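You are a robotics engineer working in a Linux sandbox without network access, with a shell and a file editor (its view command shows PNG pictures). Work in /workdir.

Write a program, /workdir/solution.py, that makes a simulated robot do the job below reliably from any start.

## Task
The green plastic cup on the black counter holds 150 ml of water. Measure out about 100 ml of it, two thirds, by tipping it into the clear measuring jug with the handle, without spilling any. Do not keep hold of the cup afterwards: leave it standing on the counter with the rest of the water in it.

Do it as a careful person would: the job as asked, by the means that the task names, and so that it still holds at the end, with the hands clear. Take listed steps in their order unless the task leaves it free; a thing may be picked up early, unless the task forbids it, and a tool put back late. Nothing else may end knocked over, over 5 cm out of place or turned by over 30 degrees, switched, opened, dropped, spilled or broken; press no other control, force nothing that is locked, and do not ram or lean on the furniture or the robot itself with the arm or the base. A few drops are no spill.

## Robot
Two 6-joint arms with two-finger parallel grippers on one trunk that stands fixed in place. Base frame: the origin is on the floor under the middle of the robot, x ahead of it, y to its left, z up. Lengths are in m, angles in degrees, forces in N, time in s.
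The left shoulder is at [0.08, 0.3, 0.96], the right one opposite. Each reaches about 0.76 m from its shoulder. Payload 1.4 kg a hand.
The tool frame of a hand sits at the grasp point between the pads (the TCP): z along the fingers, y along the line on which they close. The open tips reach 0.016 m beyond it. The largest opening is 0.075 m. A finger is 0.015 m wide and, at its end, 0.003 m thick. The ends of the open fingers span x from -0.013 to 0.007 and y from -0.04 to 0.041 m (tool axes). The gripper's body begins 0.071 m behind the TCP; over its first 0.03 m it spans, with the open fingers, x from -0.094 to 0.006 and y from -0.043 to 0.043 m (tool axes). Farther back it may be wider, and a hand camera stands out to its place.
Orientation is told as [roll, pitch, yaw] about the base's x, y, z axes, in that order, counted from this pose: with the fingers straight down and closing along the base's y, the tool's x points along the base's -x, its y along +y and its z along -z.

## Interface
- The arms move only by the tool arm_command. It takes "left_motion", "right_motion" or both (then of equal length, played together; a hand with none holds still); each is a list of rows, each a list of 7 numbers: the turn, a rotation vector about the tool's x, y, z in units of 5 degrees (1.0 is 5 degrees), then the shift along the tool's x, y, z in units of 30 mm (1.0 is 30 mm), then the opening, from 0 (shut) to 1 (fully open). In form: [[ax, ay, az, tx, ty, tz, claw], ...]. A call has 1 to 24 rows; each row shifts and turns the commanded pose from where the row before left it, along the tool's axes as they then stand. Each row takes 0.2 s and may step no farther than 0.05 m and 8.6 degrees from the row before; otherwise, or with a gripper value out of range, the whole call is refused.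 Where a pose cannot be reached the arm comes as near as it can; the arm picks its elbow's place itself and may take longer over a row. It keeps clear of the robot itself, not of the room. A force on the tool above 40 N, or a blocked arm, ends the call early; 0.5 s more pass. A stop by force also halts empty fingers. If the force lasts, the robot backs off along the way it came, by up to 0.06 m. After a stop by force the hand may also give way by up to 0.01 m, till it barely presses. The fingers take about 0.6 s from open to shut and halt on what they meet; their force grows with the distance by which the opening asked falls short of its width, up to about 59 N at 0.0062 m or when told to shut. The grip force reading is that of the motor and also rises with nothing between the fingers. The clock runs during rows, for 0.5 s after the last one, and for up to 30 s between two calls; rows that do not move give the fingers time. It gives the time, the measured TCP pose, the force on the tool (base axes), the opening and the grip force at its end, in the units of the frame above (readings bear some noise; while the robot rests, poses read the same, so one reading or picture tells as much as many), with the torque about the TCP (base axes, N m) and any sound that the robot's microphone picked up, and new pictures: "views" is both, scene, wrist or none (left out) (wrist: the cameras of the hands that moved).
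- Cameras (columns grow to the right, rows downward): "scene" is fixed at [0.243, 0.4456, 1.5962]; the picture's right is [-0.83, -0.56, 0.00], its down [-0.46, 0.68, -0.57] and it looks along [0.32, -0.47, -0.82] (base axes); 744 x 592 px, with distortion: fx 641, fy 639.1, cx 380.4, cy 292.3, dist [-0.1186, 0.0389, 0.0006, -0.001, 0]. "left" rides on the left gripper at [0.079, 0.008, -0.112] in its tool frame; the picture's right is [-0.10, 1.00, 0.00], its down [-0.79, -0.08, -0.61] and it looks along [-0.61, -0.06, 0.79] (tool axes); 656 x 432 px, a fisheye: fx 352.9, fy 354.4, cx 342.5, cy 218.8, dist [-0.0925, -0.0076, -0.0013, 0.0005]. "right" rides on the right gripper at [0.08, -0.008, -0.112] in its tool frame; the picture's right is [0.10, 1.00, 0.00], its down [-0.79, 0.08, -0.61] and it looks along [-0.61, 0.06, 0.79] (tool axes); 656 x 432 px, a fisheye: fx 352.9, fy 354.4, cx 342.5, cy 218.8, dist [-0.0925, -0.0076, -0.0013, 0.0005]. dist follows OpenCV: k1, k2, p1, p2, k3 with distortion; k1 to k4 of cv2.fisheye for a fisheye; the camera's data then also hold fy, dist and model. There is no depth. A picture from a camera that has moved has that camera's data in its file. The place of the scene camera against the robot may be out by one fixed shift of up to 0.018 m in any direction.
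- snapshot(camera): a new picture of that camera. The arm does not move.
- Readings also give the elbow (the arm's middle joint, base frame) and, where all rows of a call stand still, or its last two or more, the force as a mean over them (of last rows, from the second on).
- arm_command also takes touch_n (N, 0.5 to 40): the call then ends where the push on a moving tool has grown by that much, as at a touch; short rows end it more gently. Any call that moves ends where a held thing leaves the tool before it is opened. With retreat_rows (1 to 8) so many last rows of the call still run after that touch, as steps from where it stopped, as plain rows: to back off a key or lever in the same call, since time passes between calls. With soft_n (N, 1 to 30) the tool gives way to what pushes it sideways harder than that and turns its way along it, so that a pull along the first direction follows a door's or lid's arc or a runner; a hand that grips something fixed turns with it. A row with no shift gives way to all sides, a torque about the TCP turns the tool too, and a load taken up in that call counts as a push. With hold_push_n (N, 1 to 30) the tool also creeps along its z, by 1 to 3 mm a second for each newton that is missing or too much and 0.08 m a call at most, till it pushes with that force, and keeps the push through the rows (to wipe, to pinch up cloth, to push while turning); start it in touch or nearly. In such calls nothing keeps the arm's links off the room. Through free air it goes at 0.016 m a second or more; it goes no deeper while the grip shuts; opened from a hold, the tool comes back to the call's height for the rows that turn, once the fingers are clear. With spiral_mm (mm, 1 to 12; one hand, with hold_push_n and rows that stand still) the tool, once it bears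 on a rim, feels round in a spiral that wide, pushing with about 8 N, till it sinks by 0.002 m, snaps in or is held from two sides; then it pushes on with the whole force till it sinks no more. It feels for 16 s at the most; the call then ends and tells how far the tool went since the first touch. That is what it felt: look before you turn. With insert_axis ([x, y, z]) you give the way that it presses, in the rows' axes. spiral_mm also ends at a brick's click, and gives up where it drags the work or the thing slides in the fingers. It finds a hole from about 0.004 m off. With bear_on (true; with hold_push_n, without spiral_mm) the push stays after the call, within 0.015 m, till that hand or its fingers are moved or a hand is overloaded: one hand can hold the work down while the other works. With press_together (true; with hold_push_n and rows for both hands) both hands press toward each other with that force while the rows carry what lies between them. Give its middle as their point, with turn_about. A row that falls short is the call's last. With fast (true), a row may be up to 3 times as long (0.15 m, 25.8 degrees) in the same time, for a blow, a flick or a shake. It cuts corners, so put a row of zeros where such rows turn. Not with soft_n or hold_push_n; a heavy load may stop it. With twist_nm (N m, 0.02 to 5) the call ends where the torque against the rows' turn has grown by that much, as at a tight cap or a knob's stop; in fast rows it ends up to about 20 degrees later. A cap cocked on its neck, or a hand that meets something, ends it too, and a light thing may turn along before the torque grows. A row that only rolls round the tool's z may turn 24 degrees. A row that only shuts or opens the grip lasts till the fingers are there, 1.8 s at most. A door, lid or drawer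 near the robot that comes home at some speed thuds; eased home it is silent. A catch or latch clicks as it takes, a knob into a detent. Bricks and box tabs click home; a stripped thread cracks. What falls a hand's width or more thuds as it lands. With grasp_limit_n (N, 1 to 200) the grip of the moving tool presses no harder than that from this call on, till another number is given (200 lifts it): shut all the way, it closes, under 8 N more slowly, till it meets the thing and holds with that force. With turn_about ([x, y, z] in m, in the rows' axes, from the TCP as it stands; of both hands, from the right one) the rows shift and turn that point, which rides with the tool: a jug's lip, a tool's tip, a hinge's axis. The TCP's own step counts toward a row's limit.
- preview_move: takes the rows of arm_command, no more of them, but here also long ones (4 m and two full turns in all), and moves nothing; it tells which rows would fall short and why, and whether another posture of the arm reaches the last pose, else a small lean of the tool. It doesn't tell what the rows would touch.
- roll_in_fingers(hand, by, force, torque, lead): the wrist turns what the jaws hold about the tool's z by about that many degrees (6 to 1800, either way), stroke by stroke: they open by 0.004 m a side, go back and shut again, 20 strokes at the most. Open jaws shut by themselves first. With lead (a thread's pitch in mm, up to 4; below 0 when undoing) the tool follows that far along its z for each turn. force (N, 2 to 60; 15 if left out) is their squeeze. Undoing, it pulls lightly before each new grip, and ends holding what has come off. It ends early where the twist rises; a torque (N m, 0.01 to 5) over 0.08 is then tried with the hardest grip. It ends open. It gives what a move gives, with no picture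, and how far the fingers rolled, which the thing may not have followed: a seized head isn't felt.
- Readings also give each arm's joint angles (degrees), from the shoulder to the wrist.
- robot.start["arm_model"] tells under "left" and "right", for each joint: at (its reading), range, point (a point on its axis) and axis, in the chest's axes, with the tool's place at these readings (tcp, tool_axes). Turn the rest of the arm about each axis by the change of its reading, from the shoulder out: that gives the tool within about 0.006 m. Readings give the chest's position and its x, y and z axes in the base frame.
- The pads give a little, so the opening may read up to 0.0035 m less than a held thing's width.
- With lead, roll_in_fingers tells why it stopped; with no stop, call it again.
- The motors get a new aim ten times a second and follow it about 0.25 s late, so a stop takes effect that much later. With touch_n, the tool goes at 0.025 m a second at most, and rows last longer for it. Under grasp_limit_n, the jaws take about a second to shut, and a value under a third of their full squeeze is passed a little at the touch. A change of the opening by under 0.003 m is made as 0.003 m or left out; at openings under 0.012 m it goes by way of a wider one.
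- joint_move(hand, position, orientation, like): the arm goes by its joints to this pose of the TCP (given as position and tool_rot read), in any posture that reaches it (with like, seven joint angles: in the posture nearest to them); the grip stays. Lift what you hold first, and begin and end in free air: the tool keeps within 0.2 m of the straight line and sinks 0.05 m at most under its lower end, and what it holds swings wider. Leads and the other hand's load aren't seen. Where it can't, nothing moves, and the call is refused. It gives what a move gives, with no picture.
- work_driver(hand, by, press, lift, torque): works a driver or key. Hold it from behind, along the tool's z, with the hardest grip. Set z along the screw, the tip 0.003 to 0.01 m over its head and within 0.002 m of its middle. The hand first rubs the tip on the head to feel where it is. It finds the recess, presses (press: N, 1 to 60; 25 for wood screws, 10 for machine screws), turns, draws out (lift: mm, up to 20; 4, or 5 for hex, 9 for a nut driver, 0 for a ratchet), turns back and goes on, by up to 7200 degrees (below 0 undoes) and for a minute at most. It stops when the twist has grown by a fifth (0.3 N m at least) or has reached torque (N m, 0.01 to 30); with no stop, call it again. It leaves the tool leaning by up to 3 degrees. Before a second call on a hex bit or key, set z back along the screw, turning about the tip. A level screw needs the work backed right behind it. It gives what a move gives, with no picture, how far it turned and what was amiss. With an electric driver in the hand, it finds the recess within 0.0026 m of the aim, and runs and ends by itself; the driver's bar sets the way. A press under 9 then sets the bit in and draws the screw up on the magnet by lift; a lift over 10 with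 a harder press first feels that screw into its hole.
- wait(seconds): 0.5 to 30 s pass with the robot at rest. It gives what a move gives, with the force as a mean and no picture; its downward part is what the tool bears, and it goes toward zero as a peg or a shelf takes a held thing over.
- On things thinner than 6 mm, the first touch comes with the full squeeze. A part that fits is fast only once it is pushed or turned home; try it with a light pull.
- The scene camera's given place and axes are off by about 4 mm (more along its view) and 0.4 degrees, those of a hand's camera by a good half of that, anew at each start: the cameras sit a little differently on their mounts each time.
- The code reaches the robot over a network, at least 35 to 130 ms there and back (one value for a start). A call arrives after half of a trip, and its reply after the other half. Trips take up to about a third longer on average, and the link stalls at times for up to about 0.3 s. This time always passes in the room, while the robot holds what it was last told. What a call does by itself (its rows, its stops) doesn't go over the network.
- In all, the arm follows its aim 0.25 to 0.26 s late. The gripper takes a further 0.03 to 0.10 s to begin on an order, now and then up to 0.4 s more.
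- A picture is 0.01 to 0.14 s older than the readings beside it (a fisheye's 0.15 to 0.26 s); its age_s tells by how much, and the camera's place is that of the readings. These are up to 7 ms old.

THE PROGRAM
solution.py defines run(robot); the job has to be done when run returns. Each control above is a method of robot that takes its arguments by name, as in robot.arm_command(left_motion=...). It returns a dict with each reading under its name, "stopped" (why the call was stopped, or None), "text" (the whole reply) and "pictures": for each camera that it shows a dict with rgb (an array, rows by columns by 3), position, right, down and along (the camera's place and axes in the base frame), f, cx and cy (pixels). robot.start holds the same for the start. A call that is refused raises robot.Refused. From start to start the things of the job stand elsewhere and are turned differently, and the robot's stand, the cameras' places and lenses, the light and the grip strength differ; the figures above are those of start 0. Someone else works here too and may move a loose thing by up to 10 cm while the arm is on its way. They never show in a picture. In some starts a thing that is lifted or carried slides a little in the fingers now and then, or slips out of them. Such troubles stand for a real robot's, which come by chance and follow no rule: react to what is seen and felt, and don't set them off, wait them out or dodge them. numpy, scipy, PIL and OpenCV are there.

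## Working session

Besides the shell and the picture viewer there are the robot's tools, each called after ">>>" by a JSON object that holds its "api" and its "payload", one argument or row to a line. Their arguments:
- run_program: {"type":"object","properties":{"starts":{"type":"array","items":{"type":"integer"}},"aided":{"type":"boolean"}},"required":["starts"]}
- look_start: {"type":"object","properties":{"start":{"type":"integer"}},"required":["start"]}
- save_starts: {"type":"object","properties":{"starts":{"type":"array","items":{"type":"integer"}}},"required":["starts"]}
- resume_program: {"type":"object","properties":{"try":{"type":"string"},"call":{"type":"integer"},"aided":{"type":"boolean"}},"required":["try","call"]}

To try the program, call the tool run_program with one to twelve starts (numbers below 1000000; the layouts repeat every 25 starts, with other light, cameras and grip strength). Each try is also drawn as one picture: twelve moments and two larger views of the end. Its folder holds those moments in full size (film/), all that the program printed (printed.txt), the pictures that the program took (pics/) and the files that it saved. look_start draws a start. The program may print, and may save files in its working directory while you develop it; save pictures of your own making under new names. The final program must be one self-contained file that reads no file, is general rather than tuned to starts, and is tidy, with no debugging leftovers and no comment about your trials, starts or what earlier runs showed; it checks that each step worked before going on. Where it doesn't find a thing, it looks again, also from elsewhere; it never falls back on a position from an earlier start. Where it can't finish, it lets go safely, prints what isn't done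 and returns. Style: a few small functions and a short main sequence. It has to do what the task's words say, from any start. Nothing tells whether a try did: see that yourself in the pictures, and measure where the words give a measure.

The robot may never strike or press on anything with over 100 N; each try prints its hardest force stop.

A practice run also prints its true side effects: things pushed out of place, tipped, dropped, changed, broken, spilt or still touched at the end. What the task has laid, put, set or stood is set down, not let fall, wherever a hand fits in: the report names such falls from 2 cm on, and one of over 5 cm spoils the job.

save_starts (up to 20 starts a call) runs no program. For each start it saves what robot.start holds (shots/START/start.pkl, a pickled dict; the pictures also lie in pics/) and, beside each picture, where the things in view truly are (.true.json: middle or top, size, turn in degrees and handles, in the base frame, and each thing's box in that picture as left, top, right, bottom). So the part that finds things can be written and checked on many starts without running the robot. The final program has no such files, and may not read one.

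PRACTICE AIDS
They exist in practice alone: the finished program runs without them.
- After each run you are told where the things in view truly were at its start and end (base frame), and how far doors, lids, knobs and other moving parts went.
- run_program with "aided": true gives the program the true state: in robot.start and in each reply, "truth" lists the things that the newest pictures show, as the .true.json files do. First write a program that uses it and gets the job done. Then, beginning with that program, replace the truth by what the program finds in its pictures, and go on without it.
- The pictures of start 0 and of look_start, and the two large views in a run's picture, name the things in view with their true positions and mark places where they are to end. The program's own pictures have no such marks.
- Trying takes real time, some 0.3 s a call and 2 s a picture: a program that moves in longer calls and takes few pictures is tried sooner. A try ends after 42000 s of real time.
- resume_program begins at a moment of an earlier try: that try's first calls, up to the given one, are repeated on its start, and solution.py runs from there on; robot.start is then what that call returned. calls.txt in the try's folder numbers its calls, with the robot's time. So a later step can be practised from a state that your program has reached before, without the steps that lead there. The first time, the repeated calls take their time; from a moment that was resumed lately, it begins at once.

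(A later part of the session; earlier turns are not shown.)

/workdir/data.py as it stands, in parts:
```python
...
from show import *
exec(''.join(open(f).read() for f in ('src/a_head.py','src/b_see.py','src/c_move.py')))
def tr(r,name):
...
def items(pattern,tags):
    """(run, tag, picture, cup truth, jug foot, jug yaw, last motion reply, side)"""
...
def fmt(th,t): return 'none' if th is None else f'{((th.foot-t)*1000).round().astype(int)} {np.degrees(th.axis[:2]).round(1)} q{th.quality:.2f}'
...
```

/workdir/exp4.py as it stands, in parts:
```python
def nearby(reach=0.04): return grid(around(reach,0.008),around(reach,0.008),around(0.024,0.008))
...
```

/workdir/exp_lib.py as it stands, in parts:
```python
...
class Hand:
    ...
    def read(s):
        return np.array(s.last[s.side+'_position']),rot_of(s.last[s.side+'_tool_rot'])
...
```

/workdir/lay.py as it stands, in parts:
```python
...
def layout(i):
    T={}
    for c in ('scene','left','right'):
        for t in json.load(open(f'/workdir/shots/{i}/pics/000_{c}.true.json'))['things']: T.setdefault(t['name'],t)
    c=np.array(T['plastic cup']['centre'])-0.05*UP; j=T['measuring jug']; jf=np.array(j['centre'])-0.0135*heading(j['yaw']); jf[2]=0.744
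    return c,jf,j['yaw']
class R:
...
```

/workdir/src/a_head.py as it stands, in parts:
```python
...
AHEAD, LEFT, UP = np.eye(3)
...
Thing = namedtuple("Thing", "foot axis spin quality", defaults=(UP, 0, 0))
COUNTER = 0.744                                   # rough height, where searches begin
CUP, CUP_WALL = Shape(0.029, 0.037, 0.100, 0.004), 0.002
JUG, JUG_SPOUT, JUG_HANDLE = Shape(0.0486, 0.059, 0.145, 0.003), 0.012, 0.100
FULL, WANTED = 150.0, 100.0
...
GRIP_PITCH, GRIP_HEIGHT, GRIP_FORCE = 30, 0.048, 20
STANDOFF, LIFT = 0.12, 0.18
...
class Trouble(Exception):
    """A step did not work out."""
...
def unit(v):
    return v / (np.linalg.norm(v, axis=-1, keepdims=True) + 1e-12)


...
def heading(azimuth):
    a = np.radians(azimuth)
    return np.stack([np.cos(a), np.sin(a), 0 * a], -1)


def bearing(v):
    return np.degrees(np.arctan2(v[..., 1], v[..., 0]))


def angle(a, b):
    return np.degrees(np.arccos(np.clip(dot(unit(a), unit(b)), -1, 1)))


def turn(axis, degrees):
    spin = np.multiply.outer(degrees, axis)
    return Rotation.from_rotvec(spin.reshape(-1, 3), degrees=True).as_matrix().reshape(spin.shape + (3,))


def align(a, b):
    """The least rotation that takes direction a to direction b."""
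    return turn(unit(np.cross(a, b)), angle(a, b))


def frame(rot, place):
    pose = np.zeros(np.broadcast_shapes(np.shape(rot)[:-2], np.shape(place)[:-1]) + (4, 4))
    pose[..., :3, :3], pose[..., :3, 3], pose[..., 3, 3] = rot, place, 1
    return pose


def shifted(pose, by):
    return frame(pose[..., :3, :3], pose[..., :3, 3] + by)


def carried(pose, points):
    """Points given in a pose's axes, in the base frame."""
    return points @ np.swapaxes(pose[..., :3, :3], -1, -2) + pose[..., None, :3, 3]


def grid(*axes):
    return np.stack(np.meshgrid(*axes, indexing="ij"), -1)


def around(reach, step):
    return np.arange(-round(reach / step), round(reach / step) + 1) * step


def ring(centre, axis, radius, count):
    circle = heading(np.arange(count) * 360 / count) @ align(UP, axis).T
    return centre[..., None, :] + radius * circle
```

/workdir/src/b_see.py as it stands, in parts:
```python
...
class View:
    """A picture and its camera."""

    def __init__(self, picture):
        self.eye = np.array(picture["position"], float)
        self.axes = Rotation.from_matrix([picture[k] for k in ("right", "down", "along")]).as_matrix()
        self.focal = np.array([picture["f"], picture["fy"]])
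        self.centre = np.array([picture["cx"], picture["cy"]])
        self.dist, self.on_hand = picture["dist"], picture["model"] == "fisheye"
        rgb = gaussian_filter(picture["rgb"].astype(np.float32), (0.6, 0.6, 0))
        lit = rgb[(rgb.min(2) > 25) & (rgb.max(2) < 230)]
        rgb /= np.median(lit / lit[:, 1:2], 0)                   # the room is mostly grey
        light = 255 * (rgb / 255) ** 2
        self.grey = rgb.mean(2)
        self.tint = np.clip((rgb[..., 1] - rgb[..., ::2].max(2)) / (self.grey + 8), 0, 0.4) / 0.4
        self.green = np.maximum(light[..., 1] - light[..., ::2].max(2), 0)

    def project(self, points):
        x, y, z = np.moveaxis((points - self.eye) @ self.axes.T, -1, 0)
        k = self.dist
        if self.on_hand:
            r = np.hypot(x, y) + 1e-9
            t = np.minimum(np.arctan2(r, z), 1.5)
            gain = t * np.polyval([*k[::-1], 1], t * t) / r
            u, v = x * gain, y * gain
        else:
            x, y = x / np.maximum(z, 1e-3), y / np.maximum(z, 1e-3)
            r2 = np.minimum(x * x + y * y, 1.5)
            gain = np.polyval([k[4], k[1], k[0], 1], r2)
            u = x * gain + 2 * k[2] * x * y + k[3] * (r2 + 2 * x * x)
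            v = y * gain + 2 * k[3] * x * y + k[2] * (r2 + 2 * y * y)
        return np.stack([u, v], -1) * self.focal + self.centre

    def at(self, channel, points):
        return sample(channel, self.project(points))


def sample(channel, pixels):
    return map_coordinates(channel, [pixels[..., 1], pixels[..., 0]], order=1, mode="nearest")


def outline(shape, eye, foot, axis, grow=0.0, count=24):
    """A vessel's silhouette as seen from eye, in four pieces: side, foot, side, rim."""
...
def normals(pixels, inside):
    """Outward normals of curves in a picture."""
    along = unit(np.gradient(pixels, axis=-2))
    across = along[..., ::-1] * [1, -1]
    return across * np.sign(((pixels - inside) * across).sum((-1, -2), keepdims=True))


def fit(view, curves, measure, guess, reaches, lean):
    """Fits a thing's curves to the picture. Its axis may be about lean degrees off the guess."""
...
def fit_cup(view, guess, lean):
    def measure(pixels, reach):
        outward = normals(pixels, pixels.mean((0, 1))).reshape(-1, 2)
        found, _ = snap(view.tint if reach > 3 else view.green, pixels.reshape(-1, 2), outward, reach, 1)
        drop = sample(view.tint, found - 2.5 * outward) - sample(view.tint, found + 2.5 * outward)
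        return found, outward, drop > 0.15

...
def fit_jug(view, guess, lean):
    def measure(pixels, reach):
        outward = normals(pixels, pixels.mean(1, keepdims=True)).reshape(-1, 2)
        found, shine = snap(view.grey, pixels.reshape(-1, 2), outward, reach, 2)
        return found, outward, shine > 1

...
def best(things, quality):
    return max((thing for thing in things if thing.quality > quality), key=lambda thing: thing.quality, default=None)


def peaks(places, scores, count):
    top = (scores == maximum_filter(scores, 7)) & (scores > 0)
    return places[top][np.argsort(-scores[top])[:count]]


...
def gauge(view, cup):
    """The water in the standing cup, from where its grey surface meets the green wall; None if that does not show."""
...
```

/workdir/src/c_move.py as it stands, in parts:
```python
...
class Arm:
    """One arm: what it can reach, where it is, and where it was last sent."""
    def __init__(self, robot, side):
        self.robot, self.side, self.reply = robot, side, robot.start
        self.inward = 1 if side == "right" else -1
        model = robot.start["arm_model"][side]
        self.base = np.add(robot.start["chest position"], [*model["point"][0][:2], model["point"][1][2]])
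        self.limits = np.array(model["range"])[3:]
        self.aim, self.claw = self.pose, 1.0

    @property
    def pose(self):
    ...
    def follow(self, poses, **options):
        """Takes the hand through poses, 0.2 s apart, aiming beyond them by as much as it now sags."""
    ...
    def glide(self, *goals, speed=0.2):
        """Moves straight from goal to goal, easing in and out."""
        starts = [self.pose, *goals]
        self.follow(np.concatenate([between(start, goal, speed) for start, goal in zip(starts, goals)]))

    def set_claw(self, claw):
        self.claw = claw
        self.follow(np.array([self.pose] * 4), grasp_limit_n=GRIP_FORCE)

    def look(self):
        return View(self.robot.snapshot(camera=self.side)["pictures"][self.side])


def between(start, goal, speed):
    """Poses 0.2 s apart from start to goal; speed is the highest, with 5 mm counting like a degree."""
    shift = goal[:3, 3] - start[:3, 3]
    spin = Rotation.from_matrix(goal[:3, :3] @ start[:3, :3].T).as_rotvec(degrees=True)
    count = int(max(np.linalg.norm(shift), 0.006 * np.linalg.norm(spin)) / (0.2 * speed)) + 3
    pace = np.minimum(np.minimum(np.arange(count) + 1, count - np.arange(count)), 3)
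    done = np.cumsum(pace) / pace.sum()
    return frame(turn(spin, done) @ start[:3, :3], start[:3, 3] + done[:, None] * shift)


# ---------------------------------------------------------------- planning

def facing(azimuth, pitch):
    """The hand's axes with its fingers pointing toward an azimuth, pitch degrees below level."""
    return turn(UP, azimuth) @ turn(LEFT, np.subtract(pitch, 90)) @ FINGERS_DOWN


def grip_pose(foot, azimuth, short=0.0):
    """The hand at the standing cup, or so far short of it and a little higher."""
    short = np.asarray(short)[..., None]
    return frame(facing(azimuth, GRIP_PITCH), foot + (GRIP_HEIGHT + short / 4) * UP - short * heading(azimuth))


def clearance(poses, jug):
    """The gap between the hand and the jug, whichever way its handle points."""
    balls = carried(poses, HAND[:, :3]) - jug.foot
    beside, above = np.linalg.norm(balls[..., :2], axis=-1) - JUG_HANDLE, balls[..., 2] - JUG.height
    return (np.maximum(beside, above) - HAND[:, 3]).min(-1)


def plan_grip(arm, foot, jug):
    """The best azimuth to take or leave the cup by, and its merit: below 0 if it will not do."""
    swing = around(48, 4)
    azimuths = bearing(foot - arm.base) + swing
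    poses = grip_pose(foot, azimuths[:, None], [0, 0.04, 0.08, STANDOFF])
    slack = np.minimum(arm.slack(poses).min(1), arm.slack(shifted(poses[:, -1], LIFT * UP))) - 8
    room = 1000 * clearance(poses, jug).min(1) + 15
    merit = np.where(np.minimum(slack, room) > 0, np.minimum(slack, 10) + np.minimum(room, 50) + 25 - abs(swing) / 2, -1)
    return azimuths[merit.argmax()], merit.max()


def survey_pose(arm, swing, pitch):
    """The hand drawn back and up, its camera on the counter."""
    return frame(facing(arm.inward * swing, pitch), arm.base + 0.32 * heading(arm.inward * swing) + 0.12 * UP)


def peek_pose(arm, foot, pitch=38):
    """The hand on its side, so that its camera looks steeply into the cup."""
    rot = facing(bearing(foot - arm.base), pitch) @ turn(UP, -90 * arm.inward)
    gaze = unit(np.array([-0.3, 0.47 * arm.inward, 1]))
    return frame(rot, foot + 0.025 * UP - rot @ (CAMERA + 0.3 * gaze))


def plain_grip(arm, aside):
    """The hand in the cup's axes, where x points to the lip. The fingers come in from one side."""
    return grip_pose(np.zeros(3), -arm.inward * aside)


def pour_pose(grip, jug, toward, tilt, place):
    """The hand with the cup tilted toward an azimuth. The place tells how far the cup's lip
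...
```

```bash
cd /workdir; ls -la src; sed -n 1,45p src/a_head.py; sed -n '/^def fit(/,$p' src/b_see.py
```

```text
total 32
drwxr-xr-x 2 agent agent 4096 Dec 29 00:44 .
drwxr-xr-x 9 agent agent 4096 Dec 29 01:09 ..
-rw-r--r-- 1 agent agent 3582 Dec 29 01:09 a_head.py
-rw-r--r-- 1 agent agent 9686 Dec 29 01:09 b_see.py
-rw-r--r-- 1 agent agent 7569 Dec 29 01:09 c_move.py
"""Measure out two thirds of the water in the green cup into the measuring jug.

One hand takes the cup from the side and tips it briskly, as a slow trickle would
run down the cup's wall. The other hand's camera watches: it sets the cup's lip
over the jug, and gauges the water that is left.
Lengths are in m, angles in degrees, volumes in ml; poses are 4 x 4 matrices.
"""
from collections import namedtuple
from itertools import product

import numpy as np
from scipy.ndimage import gaussian_filter, gaussian_filter1d, map_coordinates, maximum_filter
from scipy.optimize import least_squares
from scipy.spatial.transform import Rotation

AHEAD, LEFT, UP = np.eye(3)
FINGERS_DOWN = np.diag([-1.0, 1.0, -1.0])

Shape = namedtuple("Shape", "foot rim height floor")      # two outer radii and two heights
Thing = namedtuple("Thing", "foot axis spin quality", defaults=(UP, 0, 0))

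COUNTER = 0.744                                   # rough height, where searches begin
CUP, CUP_WALL = Shape(0.029, 0.037, 0.100, 0.004), 0.002
JUG, JUG_SPOUT, JUG_HANDLE = Shape(0.0486, 0.059, 0.145, 0.003), 0.012, 0.100
FULL, WANTED = 150.0, 100.0

SHOULDER, UPPER_ARM, FOREARM, WRIST_LINK = 0.02, 0.264, 0.2523, 0.074
CROOK = np.radians(13.75)                         # the elbow's reading with the arm stretched
WRIST = np.array([-0.044, 0, -0.1663])            # in the tool's axes, as are the next two
CAMERA = np.array([0.08, 0, -0.112])
HAND = np.array([[x, side * y, z, radius] for side in (-1, 1) for x, y, z, radius in (
    (0, 0.038, 0.005, 0.012), (-0.03, 0.04, -0.04, 0.022), (-0.015, 0.055, -0.08, 0.022),
    (-0.075, 0.055, -0.08, 0.022), (0.08, 0.008, -0.112, 0.022), (-0.044, 0, -0.15, 0.05))])

GRIP_PITCH, GRIP_HEIGHT, GRIP_FORCE = 30, 0.048, 20
STANDOFF, LIFT = 0.12, 0.18
READY_TILT = 42                                   # no water runs out yet
SIGHT_PLACE, POUR_PLACE = (-0.035, 0.008, 0.06), (0.005, 0.008, 0.015)


class Trouble(Exception):
    """A step did not work out."""


# ---------------------------------------------------------------- geometry
def fit(view, curves, measure, guess, reaches, lean):
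    """Fits a thing's curves to the picture. Its axis may be about lean degrees off the guess."""
    sideways = align(UP, guess.axis)[:, :2] * np.radians(lean)

    def pose(x):
        return guess.foot + 0.02 * x[:3], unit(guess.axis + sideways @ x[3:5]), guess.spin + 20 * x[5]

    def misses(x):
        return dot(view.project(curves(*pose(x))).reshape(-1, 2) - found, outward)

    x = np.zeros(6)
    for reach in reaches:
        found, outward, seen = measure(view.project(curves(*pose(x))), reach)
        x = least_squares(lambda x: np.r_[seen * misses(x), 0.5 * x], x, loss="cauchy",
                          f_scale=max(0.5, reach / 4), max_nfev=15).x
    found, outward, seen = measure(view.project(curves(*pose(x))), 6 if curves is jug_rings else 2)
    return Thing(*pose(x), np.mean(seen & (abs(misses(x)) < 1)))


def fit_cup(view, guess, lean):
    def measure(pixels, reach):
        outward = normals(pixels, pixels.mean((0, 1))).reshape(-1, 2)
        found, _ = snap(view.tint if reach > 3 else view.green, pixels.reshape(-1, 2), outward, reach, 1)
        drop = sample(view.tint, found - 2.5 * outward) - sample(view.tint, found + 2.5 * outward)
        return found, outward, drop > 0.15

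    size = 0.01 * view.focal[0] / np.linalg.norm(guess.foot + CUP.height / 2 * guess.axis - view.eye)
    return fit(view, lambda foot, axis, _: outline(CUP, view.eye, foot, axis), measure, guess,
               (round(size) + 2, round(size / 2) + 2, 4, 2, 2), lean)


def fit_jug(view, guess, lean):
    def measure(pixels, reach):
        outward = normals(pixels, pixels.mean(1, keepdims=True)).reshape(-1, 2)
        found, shine = snap(view.grey, pixels.reshape(-1, 2), outward, reach, 2)
        return found, outward, shine > 1

    return fit(view, jug_rings, measure, guess, (6, 4, 3, 2, 2), lean)


def best(things, quality):
    return max((thing for thing in things if thing.quality > quality), key=lambda thing: thing.quality, default=None)


def peaks(places, scores, count):
    top = (scores == maximum_filter(scores, 7)) & (scores > 0)
    return places[top][np.argsort(-scores[top])[:count]]


def counter_places(height, step):
    return grid(np.arange(0.36, 0.86, step), np.arange(-0.46, 0.46, step), [height])


def find_cup(view, places, axis=UP):
    """The cup in a picture, looked for with its foot at these places; None if it does not show."""
    inner, outer = (view.at(view.tint, outline(CUP, view.eye, places, axis, grow, 8)) for grow in (-0.005, 0.007))
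    scores = (inner - outer).mean((-1, -2))
    return best((fit_cup(view, Thing(foot, axis), 4 if view.on_hand else 0.5)
                 for foot in peaks(places, scores - 0.15, 3)), 0.4)


def find_jug(view, places):
    """The jug in a picture: a pale disc with a rim above it; None if it does not show."""
    inner, outer = (view.at(view.grey, ring(places, UP, JUG.foot + grow, 24)) for grow in (-0.007, 0.007))
    scores = np.clip((inner - outer) / (outer + 20), -0.15, 0.15).mean(-1)
    play = 0.021 if view.on_hand else 0.009
    nudges = grid(around(play, 0.0015), around(play, 0.0015), [0.0]).reshape(-1, 3)
    guesses = []
    for foot, nearer in product(peaks(places, scores, 6), around(0.08 if view.on_hand else 0.02, 0.02)):
        foot = foot + nearer * (view.eye - foot)
        tops = foot + JUG.height * UP + nudges
        rim = view.project(ring(tops, UP, JUG.rim, 40))
        outward = 2 * normals(rim[0], rim[0].mean(0))
        beside = (sample(view.grey, rim - outward) + sample(view.grey, rim + outward)) / 2
        shine = np.clip(sample(view.grey, rim) - beside, -5, 5).mean(1)
        guesses.append((shine.max(), foot, tops[shine.argmax()]))
    guesses.sort(key=lambda guess: -guess[0])
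    fits = (fit_jug(view, Thing(top - JUG.height * unit(top - foot), unit(top - foot), spin), 10)
            for _, foot, top in guesses[:3] for spin in range(0, 360, 40))
    return best((jug for jug in fits if angle(jug.axis, UP) < 12), 0.2)


def inner_radius(height):
    return CUP.foot - CUP_WALL + (CUP.rim - CUP.foot) * height / CUP.height


def volume_below(level, tilt=0.0):
    """What the tilted cup holds below a level, counted upward from the middle of its foot."""
    heights = np.linspace(CUP.floor, CUP.height, 400)
    radii, t = inner_radius(heights), np.radians(max(tilt, 0.5))
    chord = np.clip((heights * np.cos(t) - level) / np.sin(t) / radii, -1, 1)
    areas = radii ** 2 * (np.arccos(chord) - chord * np.sqrt(1 - chord ** 2))
    return 1e6 * areas.mean() * (CUP.height - CUP.floor)


def gauge(view, cup):
    """The water in the standing cup, from where its grey surface meets the green wall; None if that does not show."""
    levels = np.arange(CUP.floor, CUP.height - 0.015, 0.00025)
    rot = align(UP, cup.axis)
    eye = (view.eye - cup.foot) @ rot
    wall = inner_radius(levels)[:, None, None] * heading(bearing(-eye) + around(50, 2)) + levels[:, None, None] * UP
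    mouth = wall + (eye - wall) * (CUP.height - wall[..., 2:]) / (eye[2] - wall[..., 2:])
    shown = np.linalg.norm(mouth[..., :2], axis=-1) < CUP.rim - 0.005
    rise = gaussian_filter1d(view.at(view.tint, cup.foot + wall @ rot.T), 6, axis=0, order=1)
    steps = (rise * shown).sum(1) / np.maximum(shown.sum(1), 15)
    return volume_below(levels[steps.argmax()]) if steps.max() > 0.01 else None
```

```bash
cd /workdir; python - <<'E'
h=open('src/a_head.py').read()
h=h.replace(h[:h.index('from collections')],'''"""Measure out 100 ml of the water in the green cup into the measuring jug.

The hands' cameras find the cup and the jug and gauge the water. One hand takes the cup
from the side; its camera sets the cup's lip over the jug and tells the cup's true tilt,
which decides how much runs out. The pour is brisk, as a trickle would run down the cup.
Lengths are in m, angles in degrees, volumes in ml; poses are 4 x 4 matrices.
"""
''').replace('from itertools import product\n','')
h=h.replace(h[h.index('STANDOFF, LIFT'):h.index('\n\nclass Trouble')],'''STANDOFF, LIFT = 0.12, 0.19
SURVEYS = (12, 62), (26, 52), (0, 70)             # the hands' swing and pitch when they look round

# The cup's lip past the jug's middle and away from the hand, and its heel above the jug's rim.
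LEVEL_PLACE, SIGHT_PLACE, POUR_PLACE = np.array([(-0.075, 0.008, 0.05), (-0.035, 0.008, 0.06), (0.005, 0.008, 0.015)])
SIGHT_TILT, READY_TILT = 38, 44                   # no water runs out yet
''')
h=h.replace('FULL, WANTED = 150.0, 100.0','WANTED, LEEWAY = 100, 12')
open('src/a_head.py','w').write(h)

s=open('src/b_see.py').read()
s=s.replace('"""A picture and its camera."""','"""A picture from a hand\'s fisheye camera."""')
s=s.replace('''        self.dist, self.on_hand = picture["dist"], picture["model"] == "fisheye"\n''','''        self.warp = [*picture["dist"][::-1], 1]\n''')
s=s.replace(s[s.index('    def project'):s.index('    def at(')],'''    def project(self, points):
        seen = (points - self.eye) @ self.axes.T
        off_axis = np.minimum(np.arctan2(np.hypot(seen[..., :1], seen[..., 1:2]), seen[..., 2:]), 1.5)
        return unit(seen[..., :2]) * off_axis * np.polyval(self.warp, off_axis ** 2) * self.focal + self.centre

''')
s=s.replace('''    found, outward, seen = measure(view.project(curves(*pose(x))), 6 if curves is jug_rings else 2)
''','''    found, outward, seen = measure(view.project(curves(*pose(x))), reaches[-1])
''').replace('    for reach in reaches:\n','    for reach in reaches[:-1]:\n')
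s=s.replace('''Its axis may be about lean degrees off the guess."""''','''Its axis may be about lean degrees off the guess.
    Edges are sought within each of the reaches in turn; the last one only rates the fit."""''')
s=s.replace('4, 2, 2), lean)','4, 2, 2, 2), lean)').replace('(6, 4, 3, 2, 2), lean)','(6, 4, 3, 2, 2, 6), lean)')
s=s.replace(s[s.index('def peaks'):s.index('def inner_radius')],'''def peaks(places, scores, count=3):
    top = scores == maximum_filter(scores, 7)
    return places[top][np.argsort(-scores[top])[:count]]


def find_cup(view, places, axis=UP):
    """The cup in a picture, looked for with its foot at these places; None if it does not show."""
    inner, outer = (view.at(view.tint, outline(CUP, view.eye, places, axis, grow, 8)) for grow in (-0.005, 0.007))
    fits = (fit_cup(view, Thing(foot, axis), 4) for foot in peaks(places, (inner - outer).mean((-1, -2))))
    return best((cup for cup in fits if angle(cup.axis, axis) < 15), 0.4)


def jug_scores(view, places):
    """How much each place looks like the jug's foot: an even, pale disc in a pale body."""
    def contrast(curves, most):
        inner, outer = (view.at(view.grey, curves(grow)) for grow in (-0.007, 0.007))
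        return np.clip((inner - outer) / (outer + 20), -most, most).mean(-1)

    disc = contrast(lambda grow: ring(places, JUG.foot + grow, 24), 0.15)
    body = contrast(lambda grow: outline(JUG, view.eye, places, UP, grow, 10)[..., :3, :, :], 0.25)
    floor = view.at(view.grey, np.concatenate([ring(places, radius, 12) for radius in (0.012, 0.025, 0.038)], -2))
    return disc + body.min(-1) - floor.std(-1) / (floor.mean(-1) + 20)


def rim_guesses(view, foot):
    """The two likeliest ways for the jug's rim to lie above a foot."""
    nudges = grid(around(0.021, 0.0015), around(0.021, 0.0015), [JUG.height]).reshape(-1, 3)
    guesses = []
    for base in foot + around(0.08, 0.02)[:, None] * (view.eye - foot):
        rim = view.project(ring(base + nudges, JUG.rim, 40))
        outward = 2 * normals(rim[0], rim[0].mean(0))
        beside = (sample(view.grey, rim - outward) + sample(view.grey, rim + outward)) / 2
        shine = np.clip(sample(view.grey, rim) - beside, -5, 5).mean(1)
        guesses.append(Thing(base, unit(nudges[shine.argmax()]), 0, shine.max()))
    return sorted(guesses, key=lambda guess: guess.quality)[-2:]


def find_jug(view, places):
    """The jug in a picture, looked for with its foot at these places; None if it does not show."""
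    fits = (fit_jug(view, guess._replace(spin=spin), 10) for foot in peaks(places, jug_scores(view, places))
            for guess in rim_guesses(view, foot) for spin in range(0, 360, 40))
    return best((jug for jug in fits if angle(jug.axis, UP) < 12), 0.5)


''')
open('src/b_see.py','w').write(s)
h=open('src/a_head.py').read()
h=h.replace(h[h.index('def ring'):],'''def nearby(foot, reach):
    return foot + grid(around(reach, 0.008), around(reach, 0.008), around(reach / 2, 0.008))


def counter_places():
    return grid(np.arange(0.36, 0.86, 0.007), np.arange(-0.46, 0.46, 0.007), [COUNTER])


def ring(centre, radius, count):
    return centre[..., None, :] + radius * heading(np.arange(count) * 360 / count)


def standing(thing, azimuth):
    """A thing's axes: z up through it, x toward an azimuth."""
    return frame(align(UP, thing.axis) @ turn(UP, azimuth), thing.foot)


''')
open('src/a_head.py','w').write(h)

m=open('src/c_move.py').read()
m=m.replace('''        self.aim, self.claw = self.pose, 1.0
''','''        self.aim, self.claw = self.pose, 1.0
        self.grip = grip_pose()                   # the hand in the axes of the cup that it holds
''')
m=m.replace(m[m.index('    def look(self)'):m.index('def between')],'''    def look(self):
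        return View(self.robot.snapshot(camera=self.side)["pictures"][self.side])

    def look_at_load(self):
        """Looks, and notes how the cup now sits in the fingers."""
        view, usual = self.look(), self.pose @ np.linalg.inv(grip_pose())
        slides = grid(around(0.016, 0.004), around(0.004, 0.004), np.arange(-0.045, 0.02, 0.003))
        cup = find_cup(view, carried(usual, slides), usual[:3, 2])
        if self.width < 0.055:
            raise Trouble("the cup is not in the hand")
        if cup:
            self.grip = np.linalg.inv(frame(align(usual[:3, 2], cup.axis) @ usual[:3, :3], cup.foot)) @ self.pose
        return view


''')
m=m.replace(m[m.index('def grip_pose'):m.index('def clearance')],'''def grip_pose(short=0.0):
    """The hand in the cup's axes: at the cup, or so far short of it and a little higher."""
    short = np.asarray(short)[..., None]
    return frame(facing(0, GRIP_PITCH), (GRIP_HEIGHT + short / 4) * UP - short * AHEAD)


def raised(place):
    """A place lifted over the jug's rim and drawn back a little."""
    return shifted(place, LIFT * UP - 0.06 * place[..., :3, 0])


''')
m=m.replace(m[m.index('def plan_grip'):m.index('def survey_pose')],'''def plan_grip(arm, cup, jug):
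    """The best azimuth to take or leave the cup by, and its merit: below 0 if it will not do."""
    swing = around(48, 4)
    azimuths = bearing(cup.foot - arm.base) + swing
    places = standing(cup, azimuths)
    poses = places[:, None] @ grip_pose([0, 0.04, 0.08, STANDOFF])
    slack = np.minimum(arm.slack(poses).min(1), arm.slack(raised(places) @ grip_pose())) - 8
    room = 1000 * clearance(poses, jug).min(1) + 30
    merit = np.minimum(slack, 10) + np.minimum(room, 65) + 25 - abs(swing) / 2
    merit[np.minimum(slack, room) < 0] = -1
    return azimuths[merit.argmax()], merit.max()


def plan_place(arms, cup, jug):
    """The place nearest to the cup's old one that suits all these arms, along the counter and toward its edge."""
    shifts = grid([0, -0.03, -0.06, -0.09], around(0.21, 0.03), [0]).reshape(-1, 3)
    shifts = shifts[(cup.foot[0] + shifts[:, 0] > 0.54) | (shifts[:, 0] == 0)]
    cups = [cup._replace(foot=cup.foot + shift) for shift in shifts]
    margin = 0.03 * (len(arms) - 1)

    def merit(moved):
        grips = [plan_grip(arm, moved._replace(foot=moved.foot + margin * heading(bearing(moved.foot - arm.base))), jug)
                 for arm in arms]
        return min(merit for _, merit in grips) - 200 * np.linalg.norm(moved.foot - cup.foot)

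    return max(cups, key=merit)


''')
m=m[:m.index('def plain_grip')]+'''def pour_pose(arm, jug, toward, aside, tilt, place):
    """The hand with the cup at a place over the jug, tilted toward an azimuth; the fingers point aside of that."""
    rot = turn(LEFT, tilt)
    lip, heel = rot @ [CUP.rim, 0, CUP.height], rot @ [CUP.foot, 0, 0]
    foot = place * [1, arm.inward, 1] + JUG.height * UP - lip * AHEAD - heel * UP
    return standing(jug, toward) @ frame(rot @ turn(UP, -arm.inward * aside), foot) @ arm.grip


def plan_pour(arm, jug):
    """The best azimuth to pour toward, the fingers' angle to it, and the merit: below 0 if it will not do.
    The smaller that angle, the farther the lower finger is from the stream, but the shorter the reach."""
    swing, aside = grid(np.arange(60.0, 111, 2), np.arange(60.0, 81, 4)).reshape(-1, 2).T
    toward = bearing(jug.foot - arm.base) + arm.inward * swing
    poses = pour_pose(arm, jug, toward[:, None], aside[:, None], [SIGHT_TILT, READY_TILT, 60, 76],
                      np.array([SIGHT_PLACE, POUR_PLACE, POUR_PLACE, POUR_PLACE]))
    slack = arm.slack(poses).min(1) - 8
    merit = np.where(slack > 0, 2 * (81 - aside) + np.minimum(slack, 25) / 5 - abs(swing - 80) / 20, slack)
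    return toward[merit.argmax()], aside[merit.argmax()], merit.max()


'''
open('src/c_move.py','w').write(m)
E
cat > src/d_main.py <<'E'
# ---------------------------------------------------------------- the steps

def grounded(view, thing):
    """A thing set upright on the counter: a hand's camera tells distances better than its own pitch."""
    sight, drop = thing.foot - view.eye, view.eye[2] - COUNTER
    foot = view.eye - drop * UP + np.sqrt(max(sight @ sight - drop ** 2, 0)) * heading(bearing(sight))
    return thing._replace(foot=foot, axis=UP)


def locate(arms, find, name):
    """Where a thing stands, as the drawn-back hands see it; they look again from elsewhere if need be."""
    for swing, pitch in SURVEYS:
        for arm in arms:
            arm.glide(survey_pose(arm, swing, pitch))
        sightings = [grounded(view, thing) for view in map(Arm.look, arms) if (thing := find(view, counter_places()))]
        if surest := best(sightings, 0.55):
            return Thing(np.mean([s.foot for s in sightings if np.linalg.norm(s.foot - surest.foot) < 0.08], 0))
    raise Trouble(f"the {name} is nowhere to be seen")


def choose(arms, cup, jug):
    """Of the arms that can take the cup, the one that pours best."""
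    able = [arm for arm in arms if plan_grip(arm, cup, jug)[1] > 0]
    if not able:
        raise Trouble("neither arm can get at the cup")
    return max(able, key=lambda arm: plan_pour(arm, jug)[2] + plan_grip(arm, cup, jug)[1] / 2)


def peek(arm, cup):
    """Looks into the cup; gives where it stands and how much it holds."""
    for pitch in (38, 48, 30):
        arm.glide(peek_pose(arm, cup.foot, pitch))
        view = arm.look()
        if seen := find_cup(view, counter_places()):
            cup, water = grounded(view, seen), gauge(view, seen)
            if water is not None:
                return cup, water
    raise Trouble("the water in the cup does not show")


def let_go(arm):
    """Opens the hand and draws it back and up."""
    arm.set_claw(1)
    back = shifted(arm.pose, STANDOFF * (UP / 4 - heading(bearing(arm.pose[:3, 2]))))
    arm.glide(back, shifted(back, LIFT * UP), speed=0.15)
    arm.grip = grip_pose()


def take(arm, cup, jug):
    """Closes in on the cup, looking again before each step, and grips it; gives where it stands."""
    azimuth, _ = plan_grip(arm, cup, jug)
    standoff = standing(cup, azimuth) @ grip_pose(STANDOFF)
    arm.glide(shifted(standoff, LIFT * UP), standoff)
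    try:
        for short, play in ((0.06, 0.05), (0.03, 0.02), (0.004, 0.012)):
            seen = find_cup(arm.look(), nearby(cup.foot, play), cup.axis)
            if seen is None or np.linalg.norm(seen.foot - cup.foot) > play:
                raise Trouble("the cup is no longer where it was")
            cup = seen
            arm.glide(standing(cup, azimuth) @ grip_pose(short), speed=0.1)
        arm.set_claw(0)
        arm.look_at_load()
    except Trouble:
        let_go(arm)
        raise
    return cup._replace(spin=azimuth)


def lift(arm, cup):
    """Lifts the cup higher than the jug, and checks that it came along."""
    place = standing(cup, cup.spin)
    arm.glide(shifted(arm.pose, 0.05 * UP), raised(place) @ arm.grip, speed=0.15)
    arm.look_at_load()
    arm.glide(raised(place) @ arm.grip)


def sight(arm, other, jug):
    """Brings the tilted cup beside the jug, where the hand's camera sees both; gives the jug and the way to pour."""
    for _ in range(3):
        toward, aside, merit = plan_pour(arm, jug)
        if merit < 0:
            raise Trouble(f"the {arm.side} arm cannot pour into the jug")
        arm.glide(pour_pose(arm, jug, toward, aside, 0, LEVEL_PLACE),
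                  pour_pose(arm, jug, toward, aside, SIGHT_TILT, SIGHT_PLACE))
        seen = best(filter(None, [find_jug(arm.look_at_load(), counter_places())]), 0.65)
        if seen and np.linalg.norm((seen.foot - jug.foot)[:2]) < 0.05:
            return seen
        jug = seen or locate([other], find_jug, "jug")
    raise Trouble("the jug does not show beside the cup")


def pour_tilts(water, keep):
    return np.r_[np.arange(READY_TILT + 4, 74, 4), 74, 74, 74, np.arange(66, 29, -8)]


def pour(arm, jug, water, keep):
    """Sets the cup's lip over the jug, checks that, and tips the cup."""
    toward, aside, merit = plan_pour(arm, jug)
    if merit < 0:
        raise Trouble(f"the {arm.side} arm cannot pour into the jug")

    def pose(tilt, place=POUR_PLACE):
        return pour_pose(arm, jug, toward, aside, tilt, place)

    try:
        arm.glide(pose(SIGHT_TILT - 2), pose(READY_TILT), speed=0.1)
        jug = fit_jug(arm.look_at_load(), jug, 1)
        if jug.quality < 0.35:
            raise Trouble("the jug is no longer under the cup")
        arm.follow(pose(pour_tilts(water, keep)))
    finally:
        arm.glide(pose(0, LEVEL_PLACE), speed=0.15)


def touch_down(arm):
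    """Lowers the hand in small steps until it stays behind its aim, as the counter bears the cup."""
    lags = []
    for _ in range(16):
        arm.follow(np.array([shifted(arm.pose, -0.004 * UP)]))
        lags.append(arm.pose[2, 3] - arm.aim[2, 3])
        if lags[-1] > min(lags) + 0.005:
            return
    raise Trouble("the cup did not meet the counter")


def put_down(arm, cup, jug):
    """Stands the cup on the counter and lets go of it."""
    place = standing(cup, plan_grip(arm, cup, jug)[0])
    try:
        arm.glide(raised(place) @ arm.grip)
        arm.glide(shifted(place, 0.09 * UP) @ arm.grip, speed=0.15)
        arm.look_at_load()
        arm.glide(shifted(place, 0.018 * UP) @ arm.grip, speed=0.1)
        touch_down(arm)
    finally:
        let_go(arm)


def serve(arms, arm, cup, jug, water, keep):
    """Takes the cup, pours and puts it back; if no pour comes of it, the cup goes where both arms reach it."""
    cup, takers = take(arm, cup, jug), arms
    try:
        lift(arm, cup)
        jug = sight(arm, arms[arm is arms[0]], jug)
        pour(arm, jug, water, keep)
        takers = [arm]
    finally:
        put_down(arm, plan_place(takers, cup, jug), jug)


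def run(robot):
    arms = [Arm(robot, side) for side in ("right", "left")]
    full = water = None
    for _ in range(6):
        try:
            cup, jug = locate(arms, find_cup, "cup"), locate(arms, find_jug, "jug")
            arm = choose(arms, cup, jug)
            cup, water = peek(arm, cup)
            full = full or water
            if full - water > WANTED - LEEWAY:
                break
            serve(arms, arm, cup, jug, water, full - WANTED)
        except (Trouble, robot.Refused) as trouble:
            print(f"Starting over: {trouble}.")
    for arm in arms:
        arm.glide(survey_pose(arm, *SURVEYS[0]))
    print(f"Poured {full - water:.0f} ml; {water:.0f} ml are left in the cup.")
E
cat > t14.py <<'E'
exec(''.join(open(f).read() for f in ('src/a_head.py','src/b_see.py','src/c_move.py','src/d_main.py','lay.py')))
for i in range(25):
    c,j,_=layout(i); jug=Thing(j); cup=Thing(c); r=R(i); arms=[Arm(r,s) for s in('right','left')]; a=choose(arms,cup,jug)
    g,gm=plan_grip(a,cup,jug); p,b,pm=plan_pour(a,jug)
    print(i,a.side,f'grip {g-bearing(c-a.base):4.0f} {gm:4.0f} pour {a.inward*(p-bearing(j-a.base)):4.0f} b{b:.0f} {pm:4.0f}','back',(plan_place([a],cup,jug).foot-c).round(2),'both',(plan_place(arms,cup,jug).foot-c).round(2),[plan_grip(x,plan_place(arms,cup,jug),jug)[1].round() for x in arms],[a.slack(peek_pose(a,c,p)).round() for p in(38,48,30)])
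print([a.slack(survey_pose(a,*s)) for s in SURVEYS])
E
python t14.py | sed 's/np.float64//g'
cat > t17.py <<'E'
from data import *
exec(open('src/d_main.py').read())
for run,t,p,c,jf,yaw,last,side in items(sys.argv[1],sys.argv[2].split(',')):
    v=View(p); t0=time.time()
    cup=None if t=='sight' else find_cup(v,counter_places())
    jug=find_jug(v,counter_places())
    print(run,t,'cup',fmt(cup and grounded(v,cup),np.array(c['centre'])-.05*UP),'jug',fmt(jug and (jug if t=='sight' else grounded(v,jug)),jf),jug and round((jug.spin-yaw)%360-180),'%.1f'%(time.time()-t0))
E
export OMP_NUM_THREADS=1; python t17.py '008*,009*' survey_right,sight > o1.txt & python t17.py '008*,009*' survey_left > o2.txt; wait; sort -k2,2 -s o1.txt o2.txt | sed 's/\[0. 0.\] //g'
```

```text
0 left grip    0  100 pour   74 b60   46 back [0. 0. 0.] both [0. 0. 0.] [(100.0), (100.0)] [(23.0), (24.0), (23.0)]
1 right grip    0  100 pour   78 b80  -15 back [0. 0. 0.] both [-0.09  0.03  0.  ] [(100.0), (98.0)] [(23.0), (21.0), (23.0)]
2 right grip    0   99 pour   80 b60   47 back [0. 0. 0.] both [-0.06  0.06  0.  ] [(74.0), (39.0)] [(24.0), (24.0), (24.0)]
3 left grip    0  100 pour   80 b60   47 back [0. 0. 0.] both [0. 0. 0.] [(88.0), (100.0)] [(23.0), (18.0), (23.0)]
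4 right grip    0  100 pour   78 b72   19 back [0. 0. 0.] both [-0.06  0.12  0.  ] [(100.0), (100.0)] [(24.0), (24.0), (24.0)]
5 right grip    0  100 pour   80 b60   47 back [0. 0. 0.] both [-0.06  0.12  0.  ] [(94.0), (54.0)] [(24.0), (24.0), (24.0)]
6 right grip    0  100 pour   76 b60   44 back [0. 0. 0.] both [-0.09  0.03  0.  ] [(96.0), (77.0)] [(24.0), (24.0), (23.0)]
7 right grip    0  100 pour   74 b64   35 back [0. 0. 0.] both [-0.06  0.06  0.  ] [(96.0), (95.0)] [(24.0), (24.0), (24.0)]
8 left grip    0  100 pour   80 b60   47 back [0. 0. 0.] both [0. 0. 0.] [(100.0), (100.0)] [(23.0), (-8.0), (23.0)]
9 left grip    4   98 pour   80 b60   47 back [0. 0. 0.] both [0. 0. 0.] [(100.0), (98.0)] [(23.0), (-1.0), (23.0)]
10 left grip    0  100 pour   80 b60   47 back [0. 0. 0.] both [0. 0. 0.] [(90.0), (100.0)] [(23.0), (24.0), (23.0)]
11 right grip    0  100 pour   80 b60   47 back [0. 0. 0.] both [-0.06  0.06  0.  ] [(95.0), (88.0)] [(24.0), (25.0), (24.0)]
12 left grip    0  100 pour   80 b60   47 back [0. 0. 0.] both [0. 0. 0.] [(100.0), (100.0)] [(23.0), (4.0), (23.0)]
13 left grip    0  100 pour   80 b60   47 back [0. 0. 0.] both [0.   0.03 0.  ] [(100.0), (100.0)] [(23.0), (-9.0), (23.0)]
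14 left grip    0  100 pour   80 b60   47 back [0. 0. 0.] both [0. 0. 0.] [(86.0), (100.0)] [(23.0), (19.0), (23.0)]
15 right grip    0  100 pour   76 b60   43 back [0. 0. 0.] both [-0.03  0.    0.  ] [(98.0), (85.0)] [(24.0), (25.0), (24.0)]
16 left grip    0  100 pour   80 b60   47 back [0. 0. 0.] both [0.   0.03 0.  ] [(96.0), (98.0)] [(23.0), (-24.0), (23.0)]
17 left grip    0  100 pour   80 b60   47 back [0. 0. 0.] both [0. 0. 0.] [(93.0), (100.0)] [(24.0), (24.0), (23.0)]
18 right grip   24   59 pour   78 b60   47 back [ 0.   -0.06  0.  ] both [-0.09  0.    0.  ] [(87.0), (49.0)] [(24.0), (24.0), (23.0)]
19 left grip    0  100 pour   80 b60   47 back [0. 0. 0.] both [0. 0. 0.] [(100.0), (100.0)] [(23.0), (4.0), (23.0)]
20 left grip   24   88 pour   80 b60   47 back [ 0.   -0.03  0.  ] both [0. 0. 0.] [(100.0), (88.0)] [(23.0), (7.0), (23.0)]
21 left grip    0  100 pour   74 b60   46 back [0. 0. 0.] both [0. 0. 0.] [(100.0), (100.0)] [(23.0), (4.0), (23.0)]
22 left grip    0   99 pour   80 b60   47 back [0. 0. 0.] both [-0.03  0.03  0.  ] [(100.0), (98.0)] [(23.0), (-32.0), (23.0)]
23 left grip    0  100 pour   80 b60   47 back [0. 0. 0.] both [0. 0. 0.] [(100.0), (100.0)] [(24.0), (24.0), (23.0)]
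24 right grip    0   98 pour   80 b60   47 back [0. 0. 0.] both [0. 0. 0.] [(98.0), (20.0)] [(25.0), (25.0), (24.0)]
[(11.089261374112397), (23.77157595375371), (0.8399106828378677)]
008/0 sight cup none jug [ -4  12 -12] [ 3.8 -1.7] q0.85 1 3.5
008/5 sight cup none jug [12 20 18] [-2.8 -3.5] q0.72 -2 3.6
009/3 sight cup none jug [4 1 0] [0.3 0.1] q0.78 0 4.1
009/4 sight cup none jug [ 3 10  9] [-0.2 -1.9] q0.93 1 3.8
009/6 sight cup none jug [11  0  8] [-2.7  1.2] q0.82 1 3.7
009/7 sight cup none jug [8 6 8] [-0.9 -1. ] q0.77 -2 3.4
009/12 sight cup none jug [-14  -7 -12] [4.4 1. ] q0.77 0 3.8
009/15 sight cup none jug [  0 -11   7] [0.3 2.5] q0.89 0 3.7
009/18 sight cup none jug [13 16 17] [-2.5 -2.7] q0.84 -4 3.9
009/20 sight cup none jug [ 9 -8 13] [-2.2  1.4] q0.85 2 3.9
009/22 sight cup none jug [5 5 5] [-0.7 -1.1] q0.76 1 3.5
009/24 sight cup none jug none None 3.8
009/34 sight cup none jug [-1 11 -9] [ 1.2 -3.1] q0.82 0 3.6
008/0 survey_left cup [  2 -15   0] q0.96 jug [18  3  0] q0.61 152 3.8
008/5 survey_left cup [48  0  0] q0.98 jug [10  4  0] q0.74 6 3.6
009/1 survey_left cup [27 12  0] q0.84 jug [5 2 0] q0.72 5 3.6
009/3 survey_left cup [12 -8  0] q0.90 jug [22  0  0] q0.68 29 3.8
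009/4 survey_left cup [ 13 -19   0] q0.95 jug [ 1 -9  0] q0.59 0 4.1
009/6 survey_left cup [  7 -26   0] q0.92 jug [ 34 -32   0] q0.61 47 4.3
009/7 survey_left cup [ -9 -23   0] q0.94 jug [ -9 -12   0] q0.62 -3 4.3
009/12 survey_left cup [-10 -23   0] q0.84 jug [51 -2  0] q0.62 79 4.3
009/15 survey_left cup [ 6 -8  0] q0.98 jug [ 26 -26   0] q0.63 77 4.4
009/18 survey_left cup [ 4 -1  0] q0.79 jug none None 4.2
009/20 survey_left cup [12 -6  0] q0.96 jug [-2 -6  0] q0.74 2 4.1
009/22 survey_left cup [26 10  0] q0.83 jug [-2 16  0] q0.68 3 4.1
009/24 survey_left cup [ -3 -22   0] q0.96 jug [ 3 -4  0] q0.72 -4 3.9
009/34 survey_left cup [  5 -11   0] q0.98 jug [8 5 0] q0.72 90 3.8
008/0 survey_right cup [24 -2  0] q0.94 jug [45 19  0] q0.61 40 3.8
008/5 survey_right cup [9 4 0] q0.90 jug [27  4  0] q0.70 19 3.9
009/1 survey_right cup [20  0  0] q1.00 jug [24 19  0] q0.60 142 4.0
009/3 survey_right cup [16  5  0] q0.96 jug [16 29  0] q0.58 -101 4.5
009/4 survey_right cup [17  9  0] q0.91 jug [29 33  0] q0.62 112 4.4
009/6 survey_right cup [18  7  0] q0.85 jug [16 10  0] q0.60 4 4.3
009/7 survey_right cup [14 -4  0] q0.85 jug [40 15  0] q0.60 78 4.3
009/12 survey_right cup [11 11  0] q0.90 jug [37 34  0] q0.59 153 4.0
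009/15 survey_right cup [17 13  0] q0.95 jug [39 26  0] q0.61 160 3.9
009/18 survey_right cup [ 15 -13   0] q0.96 jug [ 31 -10   0] q0.64 -85 4.0
009/20 survey_right cup [ 3 29  0] q0.96 jug [-5 25  0] q0.71 -56 4.3
009/22 survey_right cup [11 29  0] q0.95 jug none None 4.2
009/24 survey_right cup [12 -6  0] q0.96 jug [18 -9  0] q0.79 -6 4.0
009/34 survey_right cup [7 3 0] q0.89 jug [30 20  0] q0.65 7 4.2
```

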